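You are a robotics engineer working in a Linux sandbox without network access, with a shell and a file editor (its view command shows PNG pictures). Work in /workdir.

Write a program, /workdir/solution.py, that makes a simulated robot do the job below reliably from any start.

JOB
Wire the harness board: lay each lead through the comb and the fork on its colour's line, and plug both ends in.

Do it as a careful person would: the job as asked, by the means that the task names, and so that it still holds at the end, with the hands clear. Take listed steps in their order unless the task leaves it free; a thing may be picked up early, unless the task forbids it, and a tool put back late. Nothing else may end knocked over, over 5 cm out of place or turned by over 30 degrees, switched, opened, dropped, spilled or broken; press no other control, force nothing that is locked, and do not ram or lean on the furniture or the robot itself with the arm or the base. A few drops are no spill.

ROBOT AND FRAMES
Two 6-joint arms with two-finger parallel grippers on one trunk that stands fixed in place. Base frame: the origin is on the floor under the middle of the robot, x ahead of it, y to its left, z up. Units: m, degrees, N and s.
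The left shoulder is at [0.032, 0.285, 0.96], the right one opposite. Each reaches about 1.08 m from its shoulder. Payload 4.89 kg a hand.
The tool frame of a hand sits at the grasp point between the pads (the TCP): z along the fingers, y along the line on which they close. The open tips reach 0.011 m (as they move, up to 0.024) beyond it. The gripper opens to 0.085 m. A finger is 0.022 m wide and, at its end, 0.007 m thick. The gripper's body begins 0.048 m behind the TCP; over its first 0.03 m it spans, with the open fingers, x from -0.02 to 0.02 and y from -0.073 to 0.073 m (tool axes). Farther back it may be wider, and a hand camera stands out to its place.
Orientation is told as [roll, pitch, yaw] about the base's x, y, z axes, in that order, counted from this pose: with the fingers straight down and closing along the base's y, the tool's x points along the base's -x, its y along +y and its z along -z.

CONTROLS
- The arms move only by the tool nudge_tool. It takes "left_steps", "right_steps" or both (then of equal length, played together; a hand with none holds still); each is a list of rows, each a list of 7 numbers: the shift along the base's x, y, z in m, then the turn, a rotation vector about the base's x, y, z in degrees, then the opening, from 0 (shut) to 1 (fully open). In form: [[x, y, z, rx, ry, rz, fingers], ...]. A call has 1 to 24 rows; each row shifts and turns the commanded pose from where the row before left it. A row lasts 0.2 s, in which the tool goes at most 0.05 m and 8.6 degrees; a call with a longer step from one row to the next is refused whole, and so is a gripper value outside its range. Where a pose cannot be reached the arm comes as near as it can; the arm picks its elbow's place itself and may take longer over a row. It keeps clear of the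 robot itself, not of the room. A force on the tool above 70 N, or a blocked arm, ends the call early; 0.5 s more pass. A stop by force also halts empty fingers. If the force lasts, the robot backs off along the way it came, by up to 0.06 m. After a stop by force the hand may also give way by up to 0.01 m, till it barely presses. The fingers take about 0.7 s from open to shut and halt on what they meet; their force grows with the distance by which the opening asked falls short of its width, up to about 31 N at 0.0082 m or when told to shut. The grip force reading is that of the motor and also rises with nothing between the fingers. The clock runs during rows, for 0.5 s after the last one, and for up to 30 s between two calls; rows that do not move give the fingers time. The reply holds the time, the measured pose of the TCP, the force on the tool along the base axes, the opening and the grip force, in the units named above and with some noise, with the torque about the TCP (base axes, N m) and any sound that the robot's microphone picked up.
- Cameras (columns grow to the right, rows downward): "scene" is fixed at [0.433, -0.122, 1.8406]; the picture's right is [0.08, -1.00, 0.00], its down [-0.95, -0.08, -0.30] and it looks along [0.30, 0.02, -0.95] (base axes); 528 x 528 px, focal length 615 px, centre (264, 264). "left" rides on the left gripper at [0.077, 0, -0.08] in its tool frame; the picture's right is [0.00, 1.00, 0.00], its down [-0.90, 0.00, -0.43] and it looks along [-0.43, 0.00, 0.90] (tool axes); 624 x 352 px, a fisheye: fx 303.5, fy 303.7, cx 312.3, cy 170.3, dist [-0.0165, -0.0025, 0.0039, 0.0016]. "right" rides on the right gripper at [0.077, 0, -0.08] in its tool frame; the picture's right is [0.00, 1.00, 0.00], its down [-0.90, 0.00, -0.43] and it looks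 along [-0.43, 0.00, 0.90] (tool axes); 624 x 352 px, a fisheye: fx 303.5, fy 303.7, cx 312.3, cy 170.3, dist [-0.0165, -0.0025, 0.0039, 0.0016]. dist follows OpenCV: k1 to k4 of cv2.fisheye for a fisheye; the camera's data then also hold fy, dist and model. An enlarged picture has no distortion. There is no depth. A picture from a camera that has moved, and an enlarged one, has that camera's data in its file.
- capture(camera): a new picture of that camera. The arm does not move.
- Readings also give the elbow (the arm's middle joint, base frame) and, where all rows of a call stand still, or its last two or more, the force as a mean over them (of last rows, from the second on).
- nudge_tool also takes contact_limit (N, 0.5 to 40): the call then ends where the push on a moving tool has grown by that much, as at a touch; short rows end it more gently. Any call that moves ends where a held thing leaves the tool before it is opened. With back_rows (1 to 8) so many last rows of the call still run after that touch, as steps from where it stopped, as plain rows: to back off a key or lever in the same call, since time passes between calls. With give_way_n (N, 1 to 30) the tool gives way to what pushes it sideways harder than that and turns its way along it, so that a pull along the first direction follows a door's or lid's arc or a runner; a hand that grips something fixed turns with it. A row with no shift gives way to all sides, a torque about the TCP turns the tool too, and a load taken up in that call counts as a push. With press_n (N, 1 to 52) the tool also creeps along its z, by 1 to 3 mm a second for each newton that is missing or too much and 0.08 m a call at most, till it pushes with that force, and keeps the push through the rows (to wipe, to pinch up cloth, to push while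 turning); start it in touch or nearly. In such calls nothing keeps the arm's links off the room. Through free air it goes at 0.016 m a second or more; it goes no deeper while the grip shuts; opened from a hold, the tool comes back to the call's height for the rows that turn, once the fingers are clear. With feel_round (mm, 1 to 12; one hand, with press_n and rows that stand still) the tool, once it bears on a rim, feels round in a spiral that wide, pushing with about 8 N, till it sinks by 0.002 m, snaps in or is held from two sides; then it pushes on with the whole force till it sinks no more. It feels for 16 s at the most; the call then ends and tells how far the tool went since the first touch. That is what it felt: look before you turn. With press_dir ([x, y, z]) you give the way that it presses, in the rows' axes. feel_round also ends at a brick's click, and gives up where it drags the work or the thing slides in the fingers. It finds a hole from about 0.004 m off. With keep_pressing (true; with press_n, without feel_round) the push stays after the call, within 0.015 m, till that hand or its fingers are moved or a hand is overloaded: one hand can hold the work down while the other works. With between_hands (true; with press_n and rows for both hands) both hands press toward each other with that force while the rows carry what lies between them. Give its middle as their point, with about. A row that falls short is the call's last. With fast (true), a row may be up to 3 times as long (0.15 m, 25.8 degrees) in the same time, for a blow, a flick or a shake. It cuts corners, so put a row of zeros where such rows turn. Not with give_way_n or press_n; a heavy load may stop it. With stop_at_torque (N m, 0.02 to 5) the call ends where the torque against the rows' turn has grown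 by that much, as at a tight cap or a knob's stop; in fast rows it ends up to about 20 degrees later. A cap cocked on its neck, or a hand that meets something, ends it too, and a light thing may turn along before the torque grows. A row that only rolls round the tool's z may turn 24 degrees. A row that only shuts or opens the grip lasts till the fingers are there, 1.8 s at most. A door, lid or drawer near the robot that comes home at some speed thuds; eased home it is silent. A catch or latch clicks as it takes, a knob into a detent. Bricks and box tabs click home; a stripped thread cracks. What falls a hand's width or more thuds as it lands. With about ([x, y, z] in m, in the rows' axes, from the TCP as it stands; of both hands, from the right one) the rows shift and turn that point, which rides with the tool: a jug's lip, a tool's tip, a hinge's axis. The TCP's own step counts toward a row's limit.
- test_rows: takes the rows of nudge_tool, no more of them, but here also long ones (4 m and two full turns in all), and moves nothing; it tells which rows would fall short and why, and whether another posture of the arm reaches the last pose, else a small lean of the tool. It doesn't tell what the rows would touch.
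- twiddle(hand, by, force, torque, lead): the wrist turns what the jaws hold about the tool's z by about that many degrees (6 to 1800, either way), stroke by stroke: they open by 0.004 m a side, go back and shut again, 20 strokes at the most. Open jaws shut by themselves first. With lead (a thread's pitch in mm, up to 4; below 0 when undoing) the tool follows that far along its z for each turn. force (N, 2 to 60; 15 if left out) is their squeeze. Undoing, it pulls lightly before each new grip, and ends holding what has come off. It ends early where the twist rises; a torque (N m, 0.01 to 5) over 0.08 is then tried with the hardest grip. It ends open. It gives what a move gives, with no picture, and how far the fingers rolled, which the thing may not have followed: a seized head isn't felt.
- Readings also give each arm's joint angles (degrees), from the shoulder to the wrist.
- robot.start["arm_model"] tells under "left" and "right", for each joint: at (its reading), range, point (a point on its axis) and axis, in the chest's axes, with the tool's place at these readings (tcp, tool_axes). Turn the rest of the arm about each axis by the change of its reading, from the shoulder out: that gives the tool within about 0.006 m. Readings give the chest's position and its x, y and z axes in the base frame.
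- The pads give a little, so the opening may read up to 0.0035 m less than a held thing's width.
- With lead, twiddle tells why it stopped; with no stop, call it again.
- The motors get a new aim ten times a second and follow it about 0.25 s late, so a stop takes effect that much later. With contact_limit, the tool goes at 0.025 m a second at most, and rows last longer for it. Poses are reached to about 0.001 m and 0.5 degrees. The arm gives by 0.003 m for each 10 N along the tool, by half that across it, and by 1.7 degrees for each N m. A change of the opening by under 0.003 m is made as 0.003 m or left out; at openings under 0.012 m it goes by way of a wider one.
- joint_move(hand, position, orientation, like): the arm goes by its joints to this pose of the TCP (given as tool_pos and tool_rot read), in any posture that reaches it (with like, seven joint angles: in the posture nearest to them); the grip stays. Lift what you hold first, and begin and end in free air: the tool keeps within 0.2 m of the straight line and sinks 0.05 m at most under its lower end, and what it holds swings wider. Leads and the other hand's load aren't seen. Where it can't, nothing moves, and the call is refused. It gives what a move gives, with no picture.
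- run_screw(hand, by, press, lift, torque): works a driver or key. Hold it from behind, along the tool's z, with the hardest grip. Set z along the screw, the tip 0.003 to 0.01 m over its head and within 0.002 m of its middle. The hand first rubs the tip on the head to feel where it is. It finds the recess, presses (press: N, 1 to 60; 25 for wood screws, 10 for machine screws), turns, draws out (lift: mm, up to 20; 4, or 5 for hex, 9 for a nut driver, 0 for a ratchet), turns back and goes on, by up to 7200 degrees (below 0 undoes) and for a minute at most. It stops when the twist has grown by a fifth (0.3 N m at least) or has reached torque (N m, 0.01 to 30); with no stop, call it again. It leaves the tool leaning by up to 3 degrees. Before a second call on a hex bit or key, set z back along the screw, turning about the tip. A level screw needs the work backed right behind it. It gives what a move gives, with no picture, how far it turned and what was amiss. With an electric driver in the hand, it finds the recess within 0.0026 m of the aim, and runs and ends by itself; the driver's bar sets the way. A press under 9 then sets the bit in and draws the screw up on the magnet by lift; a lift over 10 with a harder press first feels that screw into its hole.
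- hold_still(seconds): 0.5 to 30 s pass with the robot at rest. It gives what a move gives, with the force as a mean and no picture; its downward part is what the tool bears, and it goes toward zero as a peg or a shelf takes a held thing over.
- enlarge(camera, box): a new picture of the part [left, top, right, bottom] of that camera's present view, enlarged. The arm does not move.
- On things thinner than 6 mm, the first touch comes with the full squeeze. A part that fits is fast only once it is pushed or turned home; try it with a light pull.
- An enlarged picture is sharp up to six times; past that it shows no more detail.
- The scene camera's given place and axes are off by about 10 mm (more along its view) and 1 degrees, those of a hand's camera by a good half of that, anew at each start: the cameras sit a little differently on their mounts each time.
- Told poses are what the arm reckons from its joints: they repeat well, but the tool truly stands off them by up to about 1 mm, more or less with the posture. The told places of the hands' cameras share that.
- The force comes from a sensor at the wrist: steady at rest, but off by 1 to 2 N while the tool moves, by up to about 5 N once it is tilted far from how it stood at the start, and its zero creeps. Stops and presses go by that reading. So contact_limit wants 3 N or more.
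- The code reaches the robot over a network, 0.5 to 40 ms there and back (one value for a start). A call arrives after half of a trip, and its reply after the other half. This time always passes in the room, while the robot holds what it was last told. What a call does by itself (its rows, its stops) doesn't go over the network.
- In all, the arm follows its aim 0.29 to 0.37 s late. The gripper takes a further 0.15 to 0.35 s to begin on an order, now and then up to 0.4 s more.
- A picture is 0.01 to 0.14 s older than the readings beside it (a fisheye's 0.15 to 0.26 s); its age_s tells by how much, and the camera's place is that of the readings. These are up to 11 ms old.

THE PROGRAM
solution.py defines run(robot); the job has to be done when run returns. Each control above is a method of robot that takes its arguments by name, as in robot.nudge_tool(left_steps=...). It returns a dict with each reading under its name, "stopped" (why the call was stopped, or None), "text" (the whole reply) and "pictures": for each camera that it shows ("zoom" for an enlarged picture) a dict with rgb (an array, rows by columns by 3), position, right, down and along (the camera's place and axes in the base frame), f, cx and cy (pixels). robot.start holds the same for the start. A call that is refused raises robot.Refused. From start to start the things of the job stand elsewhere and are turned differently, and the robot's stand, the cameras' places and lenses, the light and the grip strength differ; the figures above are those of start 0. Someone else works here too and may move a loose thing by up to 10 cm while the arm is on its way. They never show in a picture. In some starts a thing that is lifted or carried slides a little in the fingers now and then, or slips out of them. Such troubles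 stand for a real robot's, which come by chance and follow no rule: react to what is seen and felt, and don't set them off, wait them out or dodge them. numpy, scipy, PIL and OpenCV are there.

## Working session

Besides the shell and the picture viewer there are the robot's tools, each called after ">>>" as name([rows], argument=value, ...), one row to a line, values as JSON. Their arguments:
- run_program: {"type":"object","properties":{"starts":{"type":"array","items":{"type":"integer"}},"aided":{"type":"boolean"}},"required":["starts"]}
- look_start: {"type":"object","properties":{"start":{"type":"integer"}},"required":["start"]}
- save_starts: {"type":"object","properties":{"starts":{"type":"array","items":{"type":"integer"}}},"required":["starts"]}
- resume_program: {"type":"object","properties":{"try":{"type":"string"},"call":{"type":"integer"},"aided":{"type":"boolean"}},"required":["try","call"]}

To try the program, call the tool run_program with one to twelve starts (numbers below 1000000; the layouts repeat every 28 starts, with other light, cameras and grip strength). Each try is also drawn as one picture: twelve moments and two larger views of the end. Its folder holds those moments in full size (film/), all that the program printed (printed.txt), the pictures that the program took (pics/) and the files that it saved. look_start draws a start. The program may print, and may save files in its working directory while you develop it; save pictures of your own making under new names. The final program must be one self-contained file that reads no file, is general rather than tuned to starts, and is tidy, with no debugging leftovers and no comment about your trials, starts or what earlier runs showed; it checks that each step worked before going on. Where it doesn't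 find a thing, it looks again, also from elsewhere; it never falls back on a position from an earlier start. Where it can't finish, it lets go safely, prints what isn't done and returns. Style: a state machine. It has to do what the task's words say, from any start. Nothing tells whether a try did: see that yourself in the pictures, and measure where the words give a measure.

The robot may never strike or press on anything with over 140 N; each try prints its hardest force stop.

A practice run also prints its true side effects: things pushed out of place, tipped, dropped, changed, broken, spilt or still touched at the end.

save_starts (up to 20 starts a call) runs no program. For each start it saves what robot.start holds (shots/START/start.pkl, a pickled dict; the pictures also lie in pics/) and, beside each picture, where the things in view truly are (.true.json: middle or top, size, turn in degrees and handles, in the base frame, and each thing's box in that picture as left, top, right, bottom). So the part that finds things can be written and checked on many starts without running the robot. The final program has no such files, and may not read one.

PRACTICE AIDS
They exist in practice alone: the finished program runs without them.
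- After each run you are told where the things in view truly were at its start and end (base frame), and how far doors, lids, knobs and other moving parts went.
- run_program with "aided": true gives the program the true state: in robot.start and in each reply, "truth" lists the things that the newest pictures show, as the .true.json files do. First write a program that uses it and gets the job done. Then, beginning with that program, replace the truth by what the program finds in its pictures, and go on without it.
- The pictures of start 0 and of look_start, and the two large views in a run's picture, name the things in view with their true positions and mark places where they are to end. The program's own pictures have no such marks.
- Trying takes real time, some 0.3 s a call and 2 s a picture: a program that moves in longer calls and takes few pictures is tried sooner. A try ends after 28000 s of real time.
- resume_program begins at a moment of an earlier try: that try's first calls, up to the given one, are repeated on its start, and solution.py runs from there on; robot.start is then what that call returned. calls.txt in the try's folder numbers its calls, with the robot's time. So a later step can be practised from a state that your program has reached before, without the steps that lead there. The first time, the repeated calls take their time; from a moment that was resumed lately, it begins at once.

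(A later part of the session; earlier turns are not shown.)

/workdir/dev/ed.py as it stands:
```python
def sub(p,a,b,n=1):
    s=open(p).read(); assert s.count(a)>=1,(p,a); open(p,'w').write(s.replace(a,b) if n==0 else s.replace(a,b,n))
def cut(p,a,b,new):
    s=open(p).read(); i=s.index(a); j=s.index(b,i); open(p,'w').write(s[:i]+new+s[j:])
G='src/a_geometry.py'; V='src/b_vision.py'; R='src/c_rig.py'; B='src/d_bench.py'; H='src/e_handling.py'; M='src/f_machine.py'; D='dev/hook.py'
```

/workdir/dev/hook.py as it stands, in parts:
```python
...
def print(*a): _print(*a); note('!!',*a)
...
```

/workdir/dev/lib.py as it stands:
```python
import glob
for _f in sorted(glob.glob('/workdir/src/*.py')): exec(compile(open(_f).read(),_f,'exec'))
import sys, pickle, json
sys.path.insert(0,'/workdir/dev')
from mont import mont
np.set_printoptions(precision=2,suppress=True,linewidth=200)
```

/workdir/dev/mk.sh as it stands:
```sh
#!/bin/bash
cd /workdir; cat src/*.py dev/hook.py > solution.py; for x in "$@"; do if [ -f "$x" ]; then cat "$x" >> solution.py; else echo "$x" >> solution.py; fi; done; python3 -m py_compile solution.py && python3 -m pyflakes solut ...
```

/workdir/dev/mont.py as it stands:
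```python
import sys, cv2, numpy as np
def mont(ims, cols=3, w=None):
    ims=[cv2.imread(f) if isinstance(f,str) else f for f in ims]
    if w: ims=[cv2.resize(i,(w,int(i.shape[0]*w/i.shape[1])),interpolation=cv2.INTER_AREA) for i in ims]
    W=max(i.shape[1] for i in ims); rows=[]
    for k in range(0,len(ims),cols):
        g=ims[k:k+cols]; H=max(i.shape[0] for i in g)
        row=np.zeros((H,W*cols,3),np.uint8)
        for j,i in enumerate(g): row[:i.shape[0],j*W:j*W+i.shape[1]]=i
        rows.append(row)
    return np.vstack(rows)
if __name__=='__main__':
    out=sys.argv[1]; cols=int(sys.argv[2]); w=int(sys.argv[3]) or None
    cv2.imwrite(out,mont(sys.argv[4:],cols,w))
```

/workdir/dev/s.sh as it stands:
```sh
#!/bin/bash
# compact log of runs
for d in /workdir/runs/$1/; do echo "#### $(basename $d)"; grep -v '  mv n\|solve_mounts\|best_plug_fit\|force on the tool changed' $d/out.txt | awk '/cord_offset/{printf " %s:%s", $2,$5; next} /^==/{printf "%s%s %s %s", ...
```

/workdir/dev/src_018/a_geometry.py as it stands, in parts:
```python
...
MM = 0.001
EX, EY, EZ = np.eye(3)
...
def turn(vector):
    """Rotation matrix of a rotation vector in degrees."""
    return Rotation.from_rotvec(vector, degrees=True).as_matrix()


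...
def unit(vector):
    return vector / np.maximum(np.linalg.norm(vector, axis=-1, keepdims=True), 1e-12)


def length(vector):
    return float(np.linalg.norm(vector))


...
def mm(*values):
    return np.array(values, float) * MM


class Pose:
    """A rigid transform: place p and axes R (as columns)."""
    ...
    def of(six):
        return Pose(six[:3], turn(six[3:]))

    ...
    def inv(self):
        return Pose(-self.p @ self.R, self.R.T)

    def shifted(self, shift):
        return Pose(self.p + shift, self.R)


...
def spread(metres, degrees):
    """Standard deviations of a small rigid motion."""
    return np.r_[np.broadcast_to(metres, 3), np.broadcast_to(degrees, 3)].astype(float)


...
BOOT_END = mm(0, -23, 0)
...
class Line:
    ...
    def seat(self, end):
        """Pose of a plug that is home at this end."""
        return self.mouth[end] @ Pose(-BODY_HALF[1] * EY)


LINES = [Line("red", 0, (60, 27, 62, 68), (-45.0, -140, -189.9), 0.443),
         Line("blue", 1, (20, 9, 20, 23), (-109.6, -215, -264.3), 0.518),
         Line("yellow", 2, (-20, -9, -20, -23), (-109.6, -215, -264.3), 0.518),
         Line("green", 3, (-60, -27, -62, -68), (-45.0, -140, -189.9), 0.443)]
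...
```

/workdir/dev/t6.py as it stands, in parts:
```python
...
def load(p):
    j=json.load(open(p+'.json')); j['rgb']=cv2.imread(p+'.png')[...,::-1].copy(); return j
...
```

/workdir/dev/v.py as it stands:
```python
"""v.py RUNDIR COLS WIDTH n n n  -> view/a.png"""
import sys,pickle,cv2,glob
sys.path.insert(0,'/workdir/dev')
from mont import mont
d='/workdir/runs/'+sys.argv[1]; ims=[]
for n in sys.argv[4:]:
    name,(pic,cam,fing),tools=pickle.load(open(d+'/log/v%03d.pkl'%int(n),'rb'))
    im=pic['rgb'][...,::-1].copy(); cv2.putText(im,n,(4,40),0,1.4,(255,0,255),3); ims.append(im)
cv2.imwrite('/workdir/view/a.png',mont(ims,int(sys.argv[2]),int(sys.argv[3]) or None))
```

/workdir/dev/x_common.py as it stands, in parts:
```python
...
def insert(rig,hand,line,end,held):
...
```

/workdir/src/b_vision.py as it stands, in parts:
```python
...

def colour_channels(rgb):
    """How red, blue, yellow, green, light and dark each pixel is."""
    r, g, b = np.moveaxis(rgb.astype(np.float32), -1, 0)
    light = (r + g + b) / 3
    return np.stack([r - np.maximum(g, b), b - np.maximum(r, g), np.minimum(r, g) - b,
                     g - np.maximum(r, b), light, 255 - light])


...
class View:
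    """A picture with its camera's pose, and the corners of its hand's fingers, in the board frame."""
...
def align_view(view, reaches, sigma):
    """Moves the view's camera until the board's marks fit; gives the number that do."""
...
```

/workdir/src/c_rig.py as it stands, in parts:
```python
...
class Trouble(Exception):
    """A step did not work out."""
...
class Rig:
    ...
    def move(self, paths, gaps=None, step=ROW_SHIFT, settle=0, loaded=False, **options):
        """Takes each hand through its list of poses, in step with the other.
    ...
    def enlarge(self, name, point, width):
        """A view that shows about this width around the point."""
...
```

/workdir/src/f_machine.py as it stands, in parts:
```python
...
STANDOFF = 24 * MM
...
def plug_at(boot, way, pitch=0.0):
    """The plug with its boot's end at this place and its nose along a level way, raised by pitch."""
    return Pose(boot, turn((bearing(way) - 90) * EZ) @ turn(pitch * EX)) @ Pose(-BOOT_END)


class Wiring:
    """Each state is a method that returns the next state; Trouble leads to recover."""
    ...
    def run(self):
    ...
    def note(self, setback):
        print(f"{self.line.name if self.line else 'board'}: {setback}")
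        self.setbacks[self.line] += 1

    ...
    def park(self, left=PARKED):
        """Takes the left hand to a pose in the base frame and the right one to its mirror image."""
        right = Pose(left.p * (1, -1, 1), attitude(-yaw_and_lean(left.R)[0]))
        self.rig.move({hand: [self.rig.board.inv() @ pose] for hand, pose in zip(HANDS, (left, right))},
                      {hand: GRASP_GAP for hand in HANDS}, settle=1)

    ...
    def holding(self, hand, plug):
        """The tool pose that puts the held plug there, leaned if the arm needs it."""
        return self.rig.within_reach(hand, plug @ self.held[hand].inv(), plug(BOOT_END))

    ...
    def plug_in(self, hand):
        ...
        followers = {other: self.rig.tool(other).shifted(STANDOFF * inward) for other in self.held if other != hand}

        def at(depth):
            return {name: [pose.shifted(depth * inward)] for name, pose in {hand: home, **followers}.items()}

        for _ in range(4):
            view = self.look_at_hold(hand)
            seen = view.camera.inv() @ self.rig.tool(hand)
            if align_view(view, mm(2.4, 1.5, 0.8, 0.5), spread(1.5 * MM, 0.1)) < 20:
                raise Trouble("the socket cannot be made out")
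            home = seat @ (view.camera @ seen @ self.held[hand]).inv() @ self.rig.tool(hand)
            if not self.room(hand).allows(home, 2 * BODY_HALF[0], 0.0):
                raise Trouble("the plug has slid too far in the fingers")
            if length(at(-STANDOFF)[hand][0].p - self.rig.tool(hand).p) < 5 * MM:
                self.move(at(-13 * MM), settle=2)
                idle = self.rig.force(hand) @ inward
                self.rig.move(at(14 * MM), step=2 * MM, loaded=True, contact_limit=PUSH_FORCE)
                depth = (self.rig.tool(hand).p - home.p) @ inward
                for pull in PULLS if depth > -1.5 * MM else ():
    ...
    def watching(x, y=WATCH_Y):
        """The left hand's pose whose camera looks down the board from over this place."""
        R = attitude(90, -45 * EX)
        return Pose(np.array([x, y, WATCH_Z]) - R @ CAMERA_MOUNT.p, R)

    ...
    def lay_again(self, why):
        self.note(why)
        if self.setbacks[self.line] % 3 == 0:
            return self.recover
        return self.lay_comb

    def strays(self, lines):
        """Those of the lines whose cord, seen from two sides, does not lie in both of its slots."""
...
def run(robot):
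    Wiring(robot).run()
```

```bash
cd /workdir; bash dev/s.sh 021_start9; bash dev/s.sh 021_start12;  bash dev/s.sh 021_start18; grep -n -B8 -A6 "70 N" runs/021_start9/out.txt runs/021_start12/out.txt | cut -c1-230
```

```text
#### 021_start9
 | n0 t0 find_board | n2 t2 calibrate
n14 t16 survey | n24 t20 look green | n27 t24 grasp | n31 t31 carry | n35 t39 plug_junction | n42 t48 lay_comb n45:-3.7 n47:-2.2 | n47 t53 lay_fork n49:2.6 n51:-3.8 n53:1.2 | n53 t59 lay_slack n56:2.9 n56:2.8 n58:4.9 n58:-1.4 | n58 t64 plug_holder
n65 t74 survey | n75 t78 look yellow | n78 t83 relocate | n85 t96 look yellow | n88 t99 grasp | n92 t106 carry | n96 t114 plug_junction | n103 t124 lay_comb n106:-0.2 n108:0.2 | n108 t129 lay_fork n110:-4.0 n112:-0.8 | n112 t133 lay_slack
     n113 stopped in row 11 (right hand): the force on the tool passed its limit at 70 N (the readin | None

!! yellow: stopped in row 11 (right hand): the force on the tool passed its limit at 70 N (the readings are from after the stop); the commanded pose is now the measured one
 | n113 t135 recover
n117 t141 survey | n127 t145 look yellow | n129 t150 grasp | n133 t157 lay_comb n138:-0.6 n140:0.0 | n140 t168 lay_fork n142:-2.7 n144:-0.3 | n144 t172 lay_slack n147:2.7 n147:3.9 n149:3.3 n149:3.4 | n149 t178 plug_holder
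!! yellow: the socket cannot be made out
 | n150 t178 recover
n154 t184 survey | n164 t188 look yellow | n166 t192 grasp | n170 t199 lay_comb n175:-0.7 n177:-0.6 | n177 t210 lay_fork n179:-1.9 n181:-0.5 | n181 t214 lay_slack n184:2.7 n184:3.8 n186:3.4 n186:-0.2 | n186 t220 plug_holder
!! yellow: the socket cannot be made out
 | n187 t220 recover
n191 t227 survey | n201 t230 look yellow | n203 t235 grasp | n207 t242 lay_comb n212:-0.3 n214:-0.6 | n214 t253 lay_fork n216:-0.3 n218:-1.2 | n218 t257 lay_slack n221:3.1 n221:5.8 n223:3.1 n223:3.5 | n223 t263 plug_holder
!! yellow: the socket cannot be made out
 | n224 t263 recover
n228 t269 survey | n238 t272 look yellow | n240 t277 grasp | n244 t284 lay_comb n249:-0.8 n251:-0.5 | n251 t295 lay_fork n253:-0.3 n255:-1.2 | n255 t299 lay_slack n258:2.5 n258:3.7 n260:3.3 n260:3.7 | n260 t305 plug_holder
!! yellow: the socket cannot be made out
 | n261 t305 recover
n265 t311 survey | n275 t315 look yellow | n277 t319 grasp | n281 t326 lay_comb n286:-1.0 n288:-0.2 | n288 t337 lay_fork n290:-1.7 n292:-0.4 | n292 t341 lay_slack n295:2.6 n295:3.9 n297:3.3 n297:3.7 | n297 t348 plug_holder
!! yellow: the socket cannot be made out
 | n298 t348 recover
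ABORT

#### 021_start12
 | n0 t0 find_board | n2 t3 calibrate
n14 t16 survey | n24 t20 look green | n27 t25 relocate | n34 t38 look green
n36 t41 survey | n46 t44 look green | n49 t49 grasp | n53 t57 carry | n57 t65 plug_junction | n64 t75 lay_comb n67:-3.8 n69:-3.2 | n69 t80 lay_fork n71:3.5 n73:-4.9 n75:0.5 | n75 t86 lay_slack n78:2.1 n78:-1.0 n80:2.3 n80:1.0 | n80 t91 plug_holder
n87 t101 survey | n97 t104 look yellow | n100 t110 relocate | n107 t123 look yellow
n109 t127 survey | n119 t131 look yellow | n122 t136 grasp | n126 t144 carry | n130 t152 plug_junction | n137 t162 lay_comb n140:-1.0 n142:-1.1 | n142 t167 lay_fork n144:-5.1 n146:0.5 n148:-2.0 | n148 t173 lay_slack
     n149 stopped in row 10 (right hand): the force on the tool passed its limit at 70 N (the readin | None

!! yellow: stopped in row 10 (right hand): the force on the tool passed its limit at 70 N (the readings are from after the stop); the commanded pose is now the measured one
 | n149 t176 recover
n153 t182 survey | n163 t186 look yellow | n165 t190 grasp | n169 t197 lay_comb n174:-1.4 n176:-0.2 | n176 t208 lay_fork n178:-2.1 n180:-1.4 | n180 t212 lay_slack n183:2.1 n183:4.8 n185:2.2 n185:-1.5 | n185 t219 plug_holder
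n192 t228 survey | n202 t232 look red | n205 t237 grasp | n209 t245 carry | n213 t253 plug_junction | n220 t263 lay_comb n223:12.7 n225:1.8 n227:2.2 | n227 t269 lay_fork n229:-7.7 n231:5.2 n233:-4.6 | n233 t275 lay_slack n236:-3.0 n236:-6.5 n238:-3.1 n238:-6.1 | n238 t281 plug_holder
n245 t291 survey | n255 t295 look blue | n258 t300 relocate | n265 t313 look blue | n268 t317 relocate | n275 t330 look blue | n278 t334 grasp | n282 t341 carry | n286 t350 plug_junction | n293 t360 lay_comb n296:5.3 n298:0.3 n300:1.1 | n300 t366 lay_fork n302:-4.7 n304:-0.3 n306:-1.9 | n306 t372 lay_slack n309:-2.9 n309:-9.2 n311:-2.6 n311:-7.8
!! blue: the cord has come out of a slot
 | n311 t378 lay_comb n315:4.0 n317:0.7 | n317 t386 lay_fork n319:-7.4 n321:2.1 n323:-3.8 | n323 t391 lay_slack n326:-3.0 n326:-8.9 n328:-2.9 n328:-7.9
!! blue: the cord has come out of a slot
 | n328 t398 lay_comb n332:3.3 n334:1.4 | n334 t405 lay_fork n336:-7.4 n338:0.2 n340:-1.1 | n340 t411 lay_slack n343:-3.2 n343:-8.9 n345:-2.2 n345:-7.6
!! blue: the cord has come out of a slot
 | n345 t417 recover
n349 t423 survey | n359 t427 look blue | n361 t431 grasp | n365 t438 lay_comb n370:4.8 n372:-0.0 n374:0.4 | n374 t451 lay_fork n376:-8.0 n378:1.6 n380:-2.8 | n380 t456 lay_slack n383:-3.1 n383:-9.8 n385:-2.4 n385:-8.2
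!! blue: the cord has come out of a slot
 | n385 t463 lay_comb n389:2.9 n391:1.3 | n391 t470 lay_fork n393:-7.6 n395:0.1 n397:-1.7 | n397 t476 lay_slack n400:-3.2 n400:-9.3 n402:-2.6 n402:-7.6
!! blue: the cord has come out of a slot
 | n402 t482 lay_comb
ABORT

#### 021_start18
 | n0 t0 find_board | n2 t3 calibrate
n14 t16 survey | n24 t20 look green | n27 t25 relocate | n34 t38 look green
n36 t42 survey | n46 t45 look green | n49 t50 grasp | n53 t57 carry | n57 t65 plug_junction | n64 t75 lay_comb n67:-3.4 n69:-3.0 | n69 t80 lay_fork n71:4.0 n73:-4.8 n75:0.6 | n75 t85 lay_slack n78:2.0 n78:-0.6 n80:3.0 n80:0.0 | n80 t91 plug_holder
n87 t101 survey | n97 t105 look yellow | n100 t110 relocate | n107 t124 look yellow | n110 t127 grasp | n114 t135 carry | n118 t143 plug_junction | n125 t152 lay_comb n128:-0.8 n130:-0.5 | n130 t157 lay_fork n132:-4.2 n134:-1.8 | n134 t162 lay_slack n137:1.6 n137:2.6 n139:2.5 n139:-1.3 | n139 t168 plug_holder
n146 t178 survey | n156 t182 look red | n159 t187 relocate | n166 t201 look red | n169 t204 grasp | n173 t211 carry | n177 t220 plug_junction | n184 t230 lay_comb n187:12.3 n189:2.3 n191:1.9 | n191 t236 lay_fork n193:-6.0 n195:1.4 n197:-4.5 | n197 t242 lay_slack n200:-3.0 n200:-5.8 n202:-2.8 n202:-5.4 | n202 t248 plug_holder
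n209 t258 survey | n219 t262 look blue | n222 t267 relocate | n229 t280 look blue | n232 t284 relocate | n239 t298 look blue | n242 t301 grasp | n246 t309 carry | n250 t318 plug_junction | n257 t327 lay_comb n260:3.3 n262:2.2 | n262 t333 lay_fork n264:-4.2 n266:-0.2 n268:-2.1 | n268 t338 lay_slack n271:-2.9 n271:-8.4 n273:-2.1 n273:-1.0
!! blue: the cord has come out of a slot
 | n273 t345 lay_comb n277:5.3 n279:-0.4 n281:0.8 | n281 t353 lay_fork n283:-6.5 n285:0.5 n287:-2.0 | n287 t359 lay_slack n290:-2.5 n290:-8.0 n292:-0.8 n292:-6.9 | n292 t365 plug_holder
n299 t375 survey | n309 t379 inspect n311:2.3 n311:-0.3 n311:None n311:-4.3 n311:2.3 n311:3.5 n311:-2.2 n311:-7.5 n313:2.2 n313:-1.4 n313:None n313:-5.0 n313:2.3 n313:2.1 n313:-1.4 n313:-5.1 n315:None n315:-0.6 n317:None n317:-5.1
!! red: the cord has come out of a slot

n318 t392 survey | n328 t393 unplug
     n332  | pop
 | n332 t404 lay_comb n337:9.8 n339:1.1 n341:0.5 | n341 t417 lay_fork n343:-7.2 n345:2.3 n347:-5.8 | n347 t423 lay_slack n350:-3.1 n350:-5.6 n352:-3.1 n352:-5.0 | n352 t429 plug_holder
!! red: the plug has slid too far in the fingers
 | n353 t429 recover
n357 t436 survey | n367 t440 look red | n369 t444 grasp | n373 t452 lay_comb n378:10.1 n380:0.8 n382:-0.1 | n382 t464 lay_fork n384:-7.3 n386:3.1 n388:-5.1 | n388 t470 lay_slack n391:-3.1 n391:-5.5 n393:-2.9 n393:-5.2 | n393 t476 plug_holder
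n400 t486 survey | n410 t490 inspect n412:1.9 n412:-1.4 n412:-3.2 n412:-4.8 n412:1.9 n412:2.9 n412:-3.0 n412:-7.9 n414:2.4 n414:-2.3 n414:-3.0 n414:-4.7 n414:2.5 n414:2.4 n414:-2.9 n414:-4.8
!! All four leads are wired.

end n415 t499 cpu 21

runs/021_start9/out.txt-111-       mv n107 l [-14.4 147.2 148.8] err [ 0.3 -0.5 -0.2] F [-0.6  0.3  0.5] gap 26.7 r [  19.4 -271.3  209.8] err [ 0.5 -0.6 -0.6] F [-0.4  0.6  0.8] gap 18.1
runs/021_start9/out.txt-112-     cord_offset n108 ch2 y75 0.2
runs/021_start9/out.txt-113-== n108 t129 lay_fork yellow
runs/021_start9/out.txt-114-       mv n109 l [-13.4   3.2 148.7] err [-0.3  0.1 -0.3] F [-1.2 -0.3  0.6] gap 26.7 r [ -29.7 -277.9  184.6] err [-0.2  0.2 -0.2] F [-0.1  0.6  0.4] gap 18.1
runs/021_start9/out.txt-115-     cord_offset n110 ch2 y-110 -4.0
runs/021_start9/out.txt-116-       mv n111 l [-13.3   3.3 148.6] err [-0.2  0.2 -0.4] F [-1.1  0.4 -0. ] gap 26.7 r [ -22.7 -289.   132.3] err [-0.1 -0.4  0.2] F [0.4 0.6 0.7] gap 18.1
runs/021_start9/out.txt-117-     cord_offset n112 ch2 y-110 -0.8
runs/021_start9/out.txt-118-== n112 t133 lay_slack yellow
runs/021_start9/out.txt:119:     n113 stopped in row 11 (right hand): the force on the tool passed its limit at 70 N (the readin | None
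runs/021_start9/out.txt-120-       mv n113 r [ -31.  -232.4   51.9] err [-8.6 -3.6  8.9] F [ 0.1 -0.1  0.4] gap 18.1
runs/021_start9/out.txt:121:!! yellow: stopped in row 11 (right hand): the force on the tool passed its limit at 70 N (the readings are from after the stop); the commanded pose is now the measured one
runs/021_start9/out.txt-122-== n113 t135 recover yellow
runs/021_start9/out.txt-123-       mv n114 r [ -19.2 -237.2   45.7] err [ 0.1 -0.5  0. ] F [-0.8 -0.3 -0. ] gap 18.1
runs/021_start9/out.txt-124-     n115 stopped in row 6 (right hand): the force on the tool changed by as much as was asked; the  | None
runs/021_start9/out.txt-125-       mv n115 r [ -19.  -233.3   29.7] err [0.4 0.1 1.2] F [-0.8 -0.4  1.2] gap 18.1
runs/021_start9/out.txt-126-       mv n116 r [ -19.  -233.3   29.7] err [0. 0. 0.] F [-0.7 -0.4  0.8] gap 30.0
runs/021_start9/out.txt-127-       mv n117 r [ -19.1 -238.7   85. ] err [-0.2 -0.2 -0. ] F [ 0.1 -0.4 -0.6] gap 30.0
--
runs/021_start12/out.txt-139-== n142 t167 lay_fork yellow
runs/021_start12/out.txt-140-       mv n143 l [-13.6   3.5 149.7] err [-0.4  0.4  0.7] F [-0.6  0.2 -1.2] gap 26.6 r [ -30.2 -272.8  178.8] err [-0.2  0.  -0. ] F [ 0.6 -0.1 -0.6] gap 18.0
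runs/021_start12/out.txt-141-     cord_offset n144 ch2 y-110 -5.1
runs/021_start12/out.txt-142-       mv n145 l [-13.5   3.6 148.6] err [-0.3  0.5 -0.4] F [-0.5  0.  -1.2] gap 26.6 r [ -20.2 -273.   179.2] err [0.1 0.2 0.2] F [ 0.7 -0.4 -1.1] gap 18.0
runs/021_start12/out.txt-143-     cord_offset n146 ch2 y-110 0.5
runs/021_start12/out.txt-144-       mv n147 l [-12.7   2.2 148.7] err [ 0.5 -0.9 -0.3] F [-0.8 -0.4 -1.1] gap 26.6 r [ -23.9 -283.1  126.5] err [-0.2  0.2  0.3] F [ 0.1 -0.6  0.3] gap 18.0
runs/021_start12/out.txt-145-     cord_offset n148 ch2 y-110 -2.0
runs/021_start12/out.txt-146-== n148 t173 lay_slack yellow
runs/021_start12/out.txt:147:     n149 stopped in row 10 (right hand): the force on the tool passed its limit at 70 N (the readin | None
runs/021_start12/out.txt-148-       mv n149 r [ -40.2 -229.7   60.4] err [-16.9  -8.2  20.6] F [0.4 0.7 3.2] gap 18.0
runs/021_start12/out.txt:149:!! yellow: stopped in row 10 (right hand): the force on the tool passed its limit at 70 N (the readings are from after the stop); the commanded pose is now the measured one
runs/021_start12/out.txt-150-== n149 t176 recover yellow
runs/021_start12/out.txt-151-       mv n150 r [ -21.  -227.5   42.2] err [-0.8 -1.  -0.6] F [ 0.3 -1.3  0.6] gap 18.0
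runs/021_start12/out.txt-152-     n151 stopped in row 6 (right hand): the force on the tool changed by as much as was asked; the  | None
runs/021_start12/out.txt-153-       mv n151 r [ -21.  -226.1   26.5] err [-0.8  0.1  1.2] F [0.2 0.2 1.6] gap 18.0
runs/021_start12/out.txt-154-       mv n152 r [ -21.  -226.1   26.5] err [0. 0. 0.] F [0.  0.1 0.9] gap 29.5
runs/021_start12/out.txt-155-       mv n153 r [ -20.4 -226.4   84.8] err [ 0.6  0.2 -0.2] F [-0.4  0.3 -0.9] gap 29.5
```

```bash
cd /workdir && python3 dev/v.py 021_start9 3 600 150 187 224 && cp view/a.png view/b.png && python3 dev/v.py 021_start12 3 600 309 311 && cp view/a.png view/c.png && python3 dev/v.py 021_start18 3 600 311 315 317 && python3 -c "
import cv2,numpy as np
ims=[cv2.imread('view/%s.png'%n) for n in 'bca']
ims=[np.pad(i,((0,0),(0,1800-i.shape[1]),(0,0))) for i in ims]
cv2.imwrite('view/a.png',np.vstack(ims))"; grep -n -A4 "n149 t178" runs/021_start9/out.txt
```

```text
160:== n149 t178 plug_holder yellow
161-     best_plug_fit n150 [  0.9   5.2 -18.6  -0.6  -0.5  -0.2] share 0.82
162-!! yellow: the socket cannot be made out
163-== n150 t178 recover yellow
164-       mv n151 r [ -19.3 -226.8   41.9] err [ 0.1 -0.4  0.3] F [-0.1  0.1  0.6] gap 18.1
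```

View /workdir/view/a.png

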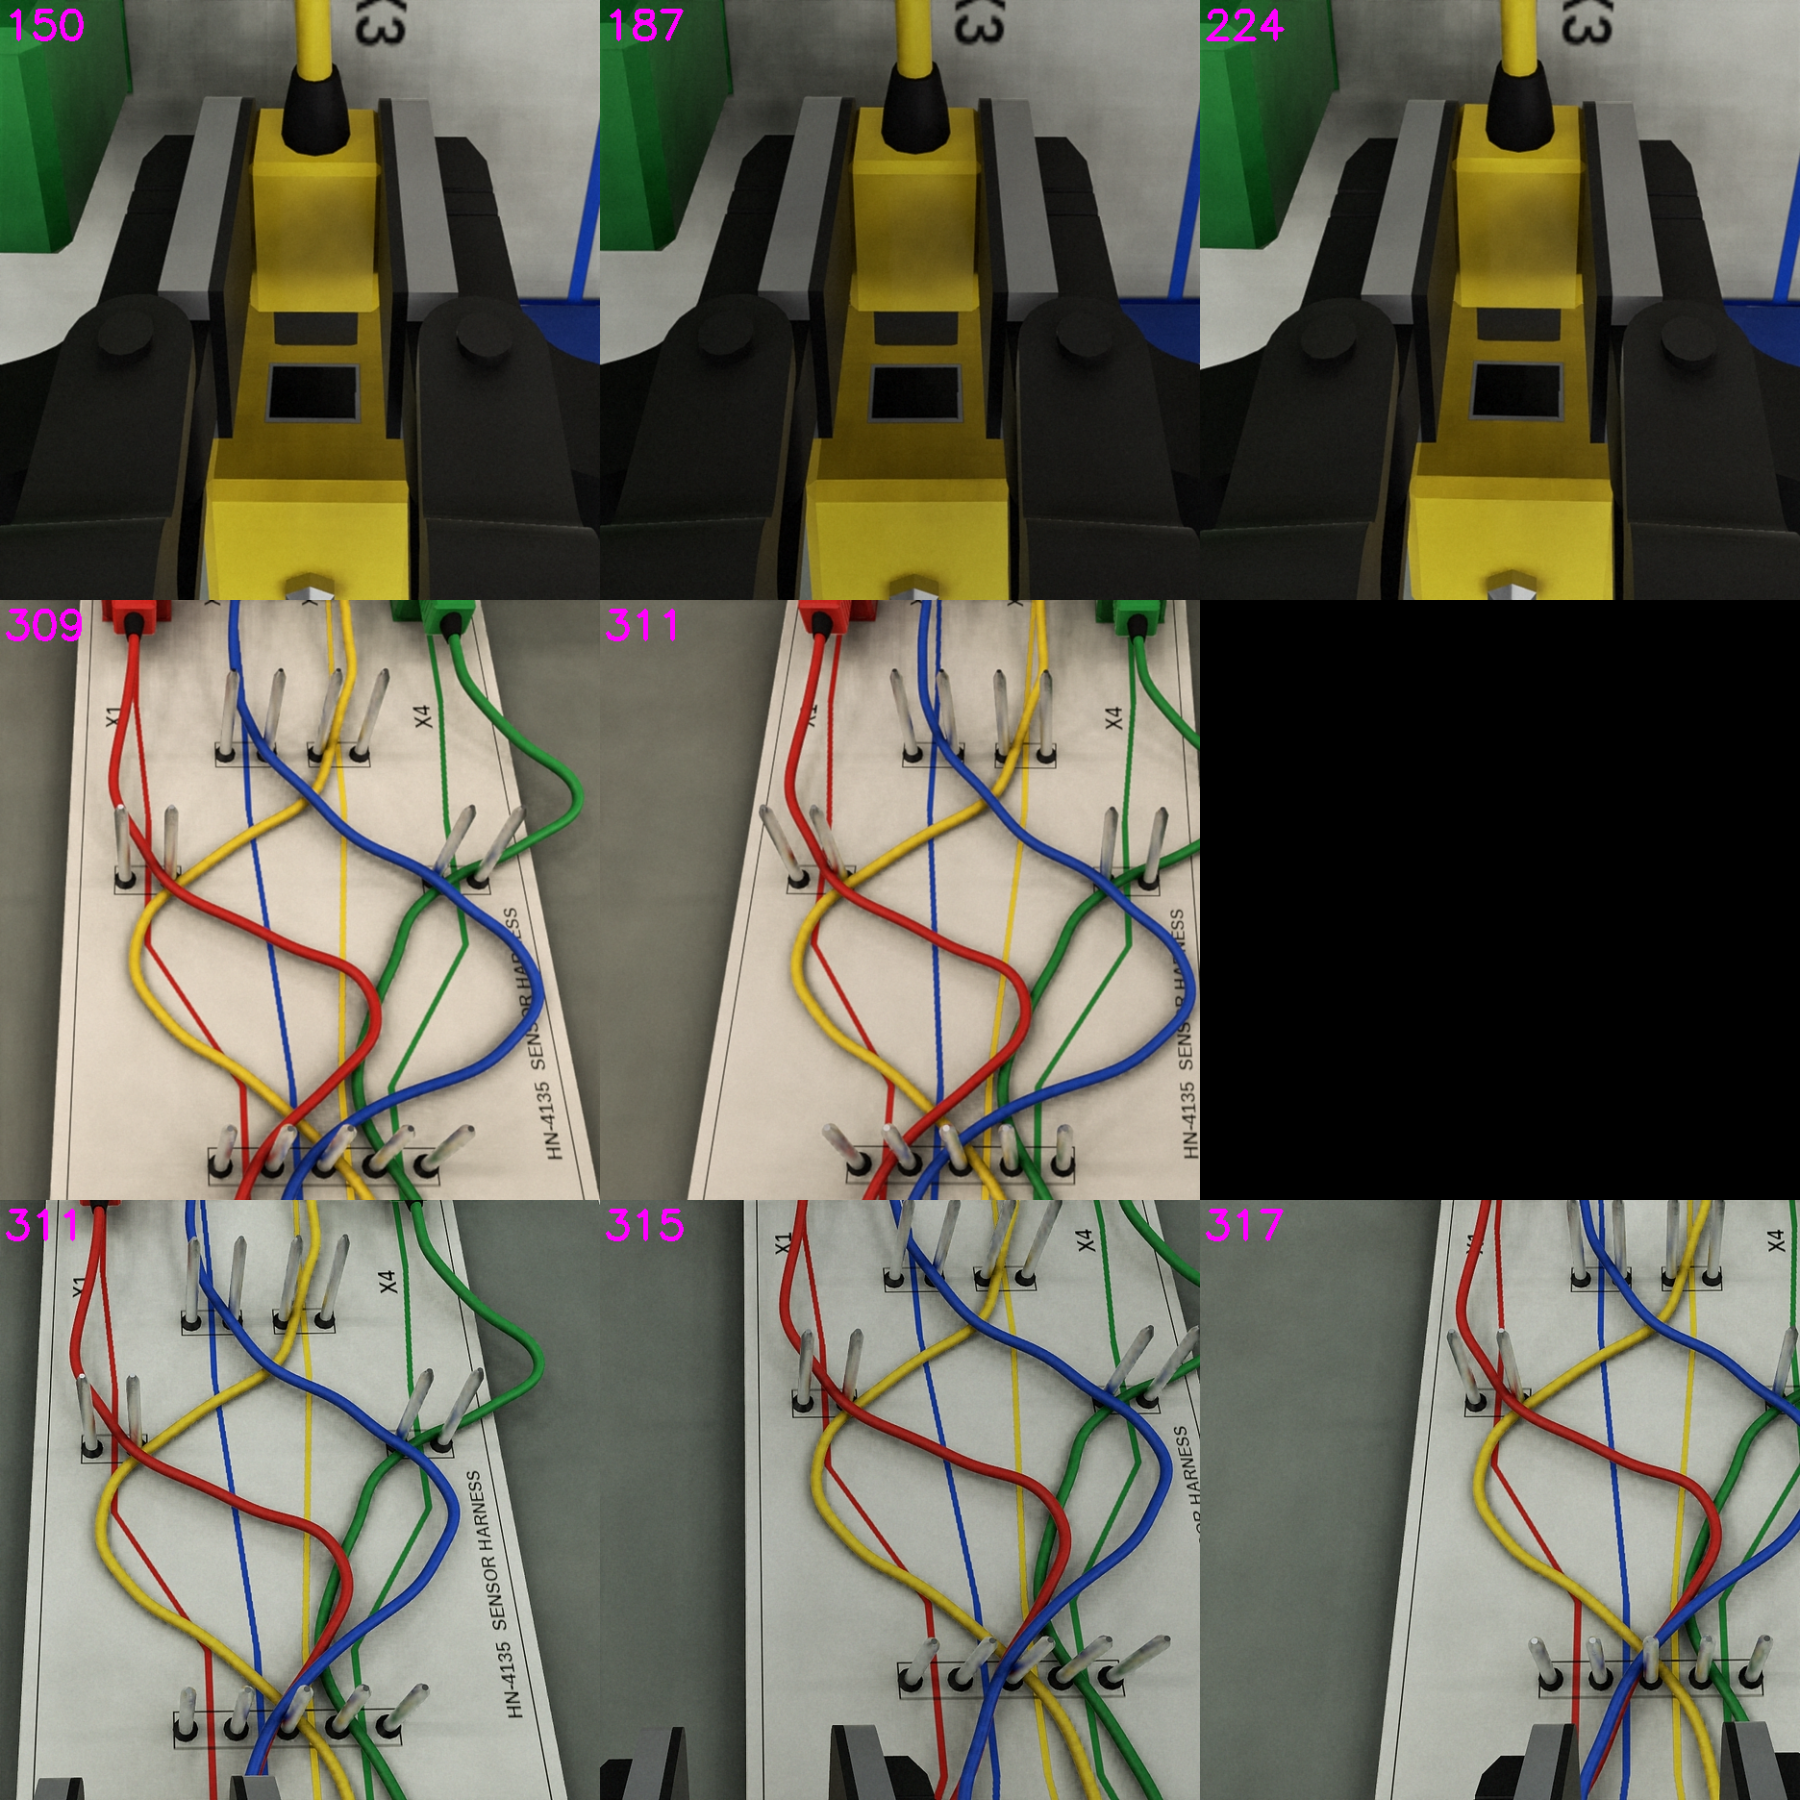

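```bash
cd /workdir && python3 - <<'E'
exec(open('dev/ed.py').read())
sub(G,'''    """How red, blue, yellow, green, light and dark each pixel is."""
    r, g, b = np.moveaxis(rgb.astype(np.float32), -1, 0)
    light = (r + g + b) / 3
''','''    """How red, blue, yellow, green, white and dark each pixel is."""
    r, g, b = np.moveaxis(rgb.astype(np.float32), -1, 0)
''') if 'def colour_channels' in open(G).read() else sub(V,'''    """How red, blue, yellow, green, light and dark each pixel is."""
    r, g, b = np.moveaxis(rgb.astype(np.float32), -1, 0)
    light = (r + g + b) / 3
''','''    """How red, blue, yellow, green, white and dark each pixel is."""
    r, g, b = np.moveaxis(rgb.astype(np.float32), -1, 0)
''')
sub(V,"g - np.maximum(r, b), light, 255 - light])","g - np.maximum(r, b), rgb.min(axis=-1), 255 - (r + g + b) / 3])")
import re
for p in (G,V):
    s=open(p).read(); open(p,'w').write(re.sub(r'\bLIGHT\b','WHITE',s))
E
grep -n "WHITE" src/*.py
cat > dev/t9.py <<'E'
import sys; sys.path.insert(0,'/workdir/dev')
from lib import *
import re,glob
import importlib
new=colour_channels
def old(rgb):
    c=new(rgb); c[4]=255-c[5]; return c
for d in sorted(glob.glob('/workdir/runs/021_*')):
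    txt=open(d+'/out.txt').read()
    out=[]
    for m in re.finditer(r'== n(\d+) t\d+ plug_(\w+) (\w+)',txt):
        n=int(m[1])+1
        name,(pic,cam,f),tools=pickle.load(open(f'{d}/log/v{n:03d}.pkl','rb'))
        line=[l for l in LINES if l.name==m[3]][0]; seat=line.seat(m[2]); r=[]
        for fn in (old,new):
            colour_channels=fn
            v=View(pic,Pose.of(cam),f); c0=v.camera
            g=align_view(v, mm(2.4, 1.5, 0.8, 0.5), spread(1.5 * MM, 0.1))
            r.append((g,((v.camera@c0.inv())(seat.p)-seat.p)*1e3))
        out.append('%s%s %d/%d %s d%s'%(m[3][0],m[2][0],r[0][0],r[1][0],r[1][1].round(1),(r[1][1]-r[0][1]).round(1)))
    print(d[-8:]); print('   '+'\n   '.join(out[:8]))
E
python3 dev/t9.py | head -60
```

```text
src/a_geometry.py:167:WHITE, DARK = 4, 5
src/a_geometry.py:204:                               WHITE, 0.8 * MM, -mouth.R[:, 1]))
src/b_vision.py:132:        if marks.channel >= WHITE and reach > 2.5 * MM:
src/b_vision.py:145:            shift, found = stripe_offsets(profiles, offsets, 25 if marks.channel < WHITE else 12)
1_start1
   gj 33/33 [-0.4  0.4  0.2] d[0. 0. 0.]
   gh 30/30 [ 0.2 -0.4  0.4] d[0. 0. 0.]
   yj 35/35 [-0.1  0.5 -0.5] d[0. 0. 0.]
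   yh 28/28 [0.4 0.3 0.4] d[0. 0. 0.]
   rj 37/37 [-0.1  0.8  0.1] d[0. 0. 0.]
   rh 32/32 [ 0.  -0.3  0.2] d[0. 0. 0.]
   bj 35/35 [-0.4  0.8  0.1] d[0. 0. 0.]
   bh 30/30 [-0.1  0.3  0.3] d[0. 0. 0.]
_start11
   gj 32/32 [ 0.1 -0.3  0.3] d[0. 0. 0.]
   gh 26/26 [-0.1  0.   0.3] d[0. 0. 0.]
   yj 37/37 [ 0.1 -0.1  0.1] d[0. 0. 0.]
   yh 27/27 [-0.2  0.9  0.3] d[0. 0. 0.]
   rj 29/29 [ 0.   0.2 -0.1] d[0. 0. 0.]
   rh 28/28 [-0.2  0.3  0. ] d[0. 0. 0.]
   bj 34/34 [ 0.1 -0.1  0.2] d[0. 0. 0.]
   bh 24/24 [0.  1.1 0.8] d[0. 0. 0.]
_start12
   gj 32/32 [-0.2  0.   0.2] d[0. 0. 0.]
   gh 30/30 [ 0.1 -0.3  0.1] d[0. 0. 0.]
   yj 36/36 [-0.1  0.1 -0.1] d[0. 0. 0.]
   yh 25/25 [0.  0.7 0.4] d[0. 0. 0.]
   rj 36/36 [-0.2 -0.   0.2] d[0. 0. 0.]
   rh 32/32 [-0.2 -0.   0.3] d[0. 0. 0.]
   bj 36/36 [0.  0.2 0.4] d[0. 0. 0.]
_start14
   gj 33/33 [-0.5  0.3  0.4] d[0. 0. 0.]
   gh 31/31 [-0.3 -0.1  0.7] d[0. 0. 0.]
   yj 34/34 [-0.2  0.2  0.2] d[0. 0. 0.]
   yh 32/32 [-0.1  0.5  0.7] d[0. 0. 0.]
   rj 36/36 [-0.4  0.2  0.4] d[0. 0. 0.]
   rh 31/31 [-0.1 -0.1  0.7] d[0. 0. 0.]
   bj 31/31 [-0.2  0.4  0. ] d[0. 0. 0.]
   bh 29/29 [0.2 0.6 0.8] d[0. 0. 0.]
_start15
   gj 32/32 [0.1 0.7 0.1] d[0. 0. 0.]
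   gh 27/27 [ 0.1 -0.1  0.3] d[0. 0. 0.]
   yj 36/36 [-0.1  0.5  0.2] d[0. 0. 0.]
   yh 24/24 [-0.   1.1  0.8] d[0. 0. 0.]
   rj 29/29 [-0.3  0.7 -0.3] d[0. 0. 0.]
   rh 30/30 [-0.2 -0.2  0.3] d[0. 0. 0.]
   bj 32/32 [-0.2  0.7  0. ] d[0. 0. 0.]
   bh 29/29 [0.2 0.7 0.6] d[0. 0. 0.]
_start16
   gj 26/26 [ 0.3  0.  -0.2] d[0. 0. 0.]
   gh 26/26 [-0.2  0.5  0.4] d[0. 0. 0.]
   rj 30/30 [0.1 0.6 0.1] d[0. 0. 0.]
   rh 30/30 [-0.4  0.4  0.1] d[0. 0. 0.]
   yj 33/33 [0.  0.3 0. ] d[0. 0. 0.]
   yh 25/25 [-0.2  1.5  0.5] d[0. 0. 0.]
   bj 32/32 [ 0.1 -0.  -0.2] d[0. 0. 0.]
   bh 29/29 [-0.2  1.2  0.2] d[0. 0. 0.]
_start17
   gj 29/29 [-0.4  0.   0.1] d[0. 0. 0.]
   gh 30/30 [0.3 0.2 0.3] d[0. 0. 0.]
   yj 32/32 [-0.3 -0.2  0.3] d[0. 0. 0.]
   yh 26/26 [0.4 1.  0.3] d[0. 0. 0.]
   bj 34/34 [-0.4 -0.  -0.4] d[0. 0. 0.]
   bh 24/24 [0.3 1.5 0.7] d[0. 0. 0.]
```

```bash
cd /workdir && sed -i 's/^            colour_channels=fn/            import lib; lib.colour_channels=fn/' dev/t9.py && python3 dev/t9.py | awk '/start/{printf "\n%s",$0;next}{printf " |%s",$0}' | sed 's/  */ /g' | cut -c1-420
```

```text
1_start1 | gj 34/33 [-0.4 0.4 0.2] d[ 0. -0. 0.] | gh 31/30 [ 0.2 -0.4 0.4] d[-0. 0. 0.] | yj 35/35 [-0.1 0.5 -0.5] d[-0. -0. -0.] | yh 25/28 [0.4 0.3 0.4] d[-0. 0.1 0. ] | rj 37/37 [-0.1 0.8 0.1] d[0. 0. 0.] | rh 32/32 [ 0. -0.3 0.2] d[-0. 0. 0.] | bj 34/35 [-0.4 0.8 0.1] d[-0. 0. -0.] | bh 29/30 [-0.1 0.3 0.3] d[0. 0. 0.]
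_start11 | gj 32/32 [ 0.1 -0.3 0.3] d[-0. -0. 0.] | gh 27/26 [-0.1 0. 0.3] d[-0. 0. 0.] | yj 37/37 [ 0.1 -0.1 0.1] d[-0. 0. -0.] | yh 28/27 [-0.2 0.9 0.3] d[-0. 0. 0.] | rj 29/29 [ 0. 0.2 -0.1] d[-0. 0. -0.] | rh 28/28 [-0.2 0.3 0. ] d[-0. 0.1 0. ] | bj 34/34 [ 0.1 -0.1 0.2] d[-0. 0. -0.] | bh 24/24 [0. 1.1 0.8] d[-0. 0.3 0.3]
_start12 | gj 32/32 [-0.2 0. 0.2] d[-0. 0. 0.] | gh 30/30 [ 0.1 -0.3 0.1] d[-0. 0. 0.] | yj 38/36 [-0.1 0.1 -0.1] d[-0. -0. -0.] | yh 25/25 [0. 0.7 0.4] d[-0. 0.1 0.1] | rj 36/36 [-0.2 -0. 0.2] d[ 0. -0. 0.] | rh 33/32 [-0.2 -0. 0.3] d[0. 0.1 0.1] | bj 37/36 [0. 0.2 0.4] d[-0. 0. -0.]
_start14 | gj 33/33 [-0.5 0.3 0.4] d[-0. 0. 0.] | gh 31/31 [-0.3 -0.1 0.7] d[0. 0. 0.] | yj 34/34 [-0.2 0.2 0.2] d[-0. 0. -0.] | yh 31/32 [-0.1 0.5 0.7] d[-0. 0. 0.] | rj 36/36 [-0.4 0.2 0.4] d[-0. 0. -0.] | rh 31/31 [-0.1 -0.1 0.7] d[-0. 0.1 0. ] | bj 30/31 [-0.2 0.4 0. ] d[-0. 0. -0.] | bh 28/29 [0.2 0.6 0.8] d[-0. -0.1 -0.1]
_start15 | gj 32/32 [0.1 0.7 0.1] d[-0. 0. 0.] | gh 28/27 [ 0.1 -0.1 0.3] d[0. 0.1 0.1] | yj 36/36 [-0.1 0.5 0.2] d[-0. 0. 0.] | yh 24/24 [-0. 1.1 0.8] d[0. 0.6 0.5] | rj 29/29 [-0.3 0.7 -0.3] d[0. 0. 0.] | rh 32/30 [-0.2 -0.2 0.3] d[-0. 0. 0.] | bj 31/32 [-0.2 0.7 0. ] d[-0. 0. 0.] | bh 29/29 [0.2 0.7 0.6] d[0. 0.1 0.1]
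_start16 | gj 26/26 [ 0.3 0. -0.2] d[-0. -0. -0.] | gh 27/26 [-0.2 0.5 0.4] d[-0. 0. 0.] | rj 30/30 [0.1 0.6 0.1] d[ 0. -0. -0.] | rh 30/30 [-0.4 0.4 0.1] d[0. 0. 0.] | yj 32/33 [0. 0.3 0. ] d[0. 0. 0.] | yh 25/25 [-0.2 1.5 0.5] d[-0. 0. 0.] | bj 31/32 [ 0.1 -0. -0.2] d[-0. -0. 0.] | bh 29/29 [-0.2 1.2 0.2] d[0. 0.1 0. ]
_start17 | gj 29/29 [-0.4 0. 0.1] d[-0. 0. -0.] | gh 30/30 [0.3 0.2 0.3] d[-0. 0. 0.] | yj 32/32 [-0.3 -0.2 0.3] d[ 0. 0. -0.] | yh 26/26 [0.4 1. 0.3] d[-0. 0. 0.] | bj 34/34 [-0.4 -0. -0.4] d[-0. -0. 0.] | bh 24/24 [0.3 1.5 0.7] d[0. 0.3 0.2] | rj 30/30 [-0.3 0. -0. ] d[ 0. -0. 0.] | rh 27/27 [0.1 0.8 0.7] d[-0. 0.2 0.2]
_start18 | gj 30/29 [ 0.1 0.4 -0.2] d[-0. -0. 0.] | gh 28/26 [0.1 0.1 0.3] d[-0. 0. 0.] | yj 34/34 [-0.2 0.6 0. ] d[ 0. -0. -0.] | yh 25/25 [-0.1 0.6 0.3] d[-0. 0.1 0.1] | rj 27/28 [-0. 0.8 -0. ] d[-0. 0. -0.] | rh 31/28 [ 0.1 -0.1 0.1] d[0. 0.1 0. ] | bj 29/29 [ 0.1 0.8 -0.1] d[-0. -0. 0.] | bh 27/27 [-0.1 0.7 0.4] d[0. 0.1 0.1]
_start19 | gj 27/26 [-0.5 -0.5 -0.2] d[-0. -0. -0.] | gh 26/25 [-0.5 0.3 0.3] d[-0. 0. 0.] | yj 28/29 [-0.5 -0.6 -0.2] d[-0. 0. 0.] | yh 24/25 [-0. 0.9 0.6] d[0. 0.1 0.1] | rj 29/29 [-0.6 -0.6 0. ] d[ 0. -0. 0.] | rh 32/31 [-0.4 0.2 0.3] d[0. 0. 0.] | bj 30/31 [-0.6 -0.3 -0.2] d[ 0. -0. 0.] | bh 29/29 [-0.3 0.9 0.6] d[0. 0. 0.]
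1_start9 | gj 29/29 [-0.3 -0.1 -0.3] d[-0. 0. -0.] | gh 29/29 [-0.1 -0.8 0.3] d[-0. 0. 0.] | yj 32/32 [-0.4 -0. 0. ] d[-0. 0. -0.] | yh 0/25 [0.2 0.1 0.4] d[0.2 0.1 0.4] | yh 0/25 [0.1 0.1 0.4] d[0.1 0.1 0.4] | yh 0/24 [-0. 0.7 0.6] d[-0. 0.7 0.6] | yh 0/25 [ 0.1 -0. 0.3] d[ 0.1 -0. 0.3] | yh 0/25 [-0.1 0.3 0.2] d[-0.1 0.3 0.2]
```

```bash
cd /workdir && python3 - <<'E'
exec(open('dev/ed.py').read())
sub(M,'''            if align_view(view, mm(2.4, 1.5, 0.8, 0.5), spread(1.5 * MM, 0.1)) < 20:
                raise Trouble("the socket cannot be made out")
''','''            align_view(view, mm(2.4, 1.5, 0.8, 0.5), spread(1.5 * MM, 0.1))
''')
E
cat > dev/x7.py <<'E'

# variants: (side for RG, psi, phi), (side for BY, psi, phi); side +1 = bow of last span outward
VARS={1:((1,45,10),(-1,45,10)), 15:((-1,45,10),(-1,45,25)), 17:((1,45,35),(1,45,10)), 11:((-1,25,20),(-1,25,10)), 14:((1,45,-10),(-1,45,-10)), 16:((-1,45,-15),(1,45,-15))}
def which(w):
    p=np.array(w.rig.robot.start['pictures']['scene']['position'])
    return min(VARS,key=lambda s:length(np.array(_pk.load(open('/workdir/shots/%d/start.pkl'%s,'rb'))['pictures']['scene']['position'])-p))
def lay_slack(self):
    line=self.line
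    side,psi,phi=VARS[which(self)][abs(line.fork[0])<0.04]
    side*=np.sign(line.fork[0])
    free = line.cord_length - length(line.comb - line.seat("junction")(BOOT_END)) - length(line.fork - line.comb)
    way = unit(line.fork - line.comb)
    ready = line.seat("holder").shifted(STANDOFF * EY)
    nose=turn(-side*psi*EZ)@-EY
    plugs=[plug_at(line.fork + (free - 24 * MM) * way + 60 * MM * EZ, way, 10),
           plug_at(line.fork+0.8*free*(turn(side*phi*EZ)@-EY)+50*MM*EZ,nose),
           plug_at(ready(BOOT_END)+mm(side*15,-8,28),nose)]
    self.move({"right": [self.holding("right", plug) for plug in plugs]},step=20*MM,settle=2)
    self.move({"left": [self.watching(0)]}, settle=2); v=self.rig.enlarge("left", mm(0,-60,0), 0.3); note('PIC',v.n)
    self.move({"right": [ready.shifted(22*MM*EZ) @ self.held["right"].inv(),ready @ self.held["right"].inv()]},step=20 * MM, settle=2)
    v=self.rig.enlarge("left", mm(0,-60,0), 0.3); note('PIC',v.n)
    if self.strays([line]):
        return self.lay_again("the cord has come out of a slot")
    return self.plug_holder
Wiring.lay_slack=lay_slack
def MAIN(w):
    try: w.run()
    finally:
        w.park(); v=w.rig.enlarge("scene",mm(0,0,0),0.62); note('END',v.n)
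E
bash dev/mk.sh "ABORT=3" "TMAX=600" dev/x7.py
```

```text
(no output)
```

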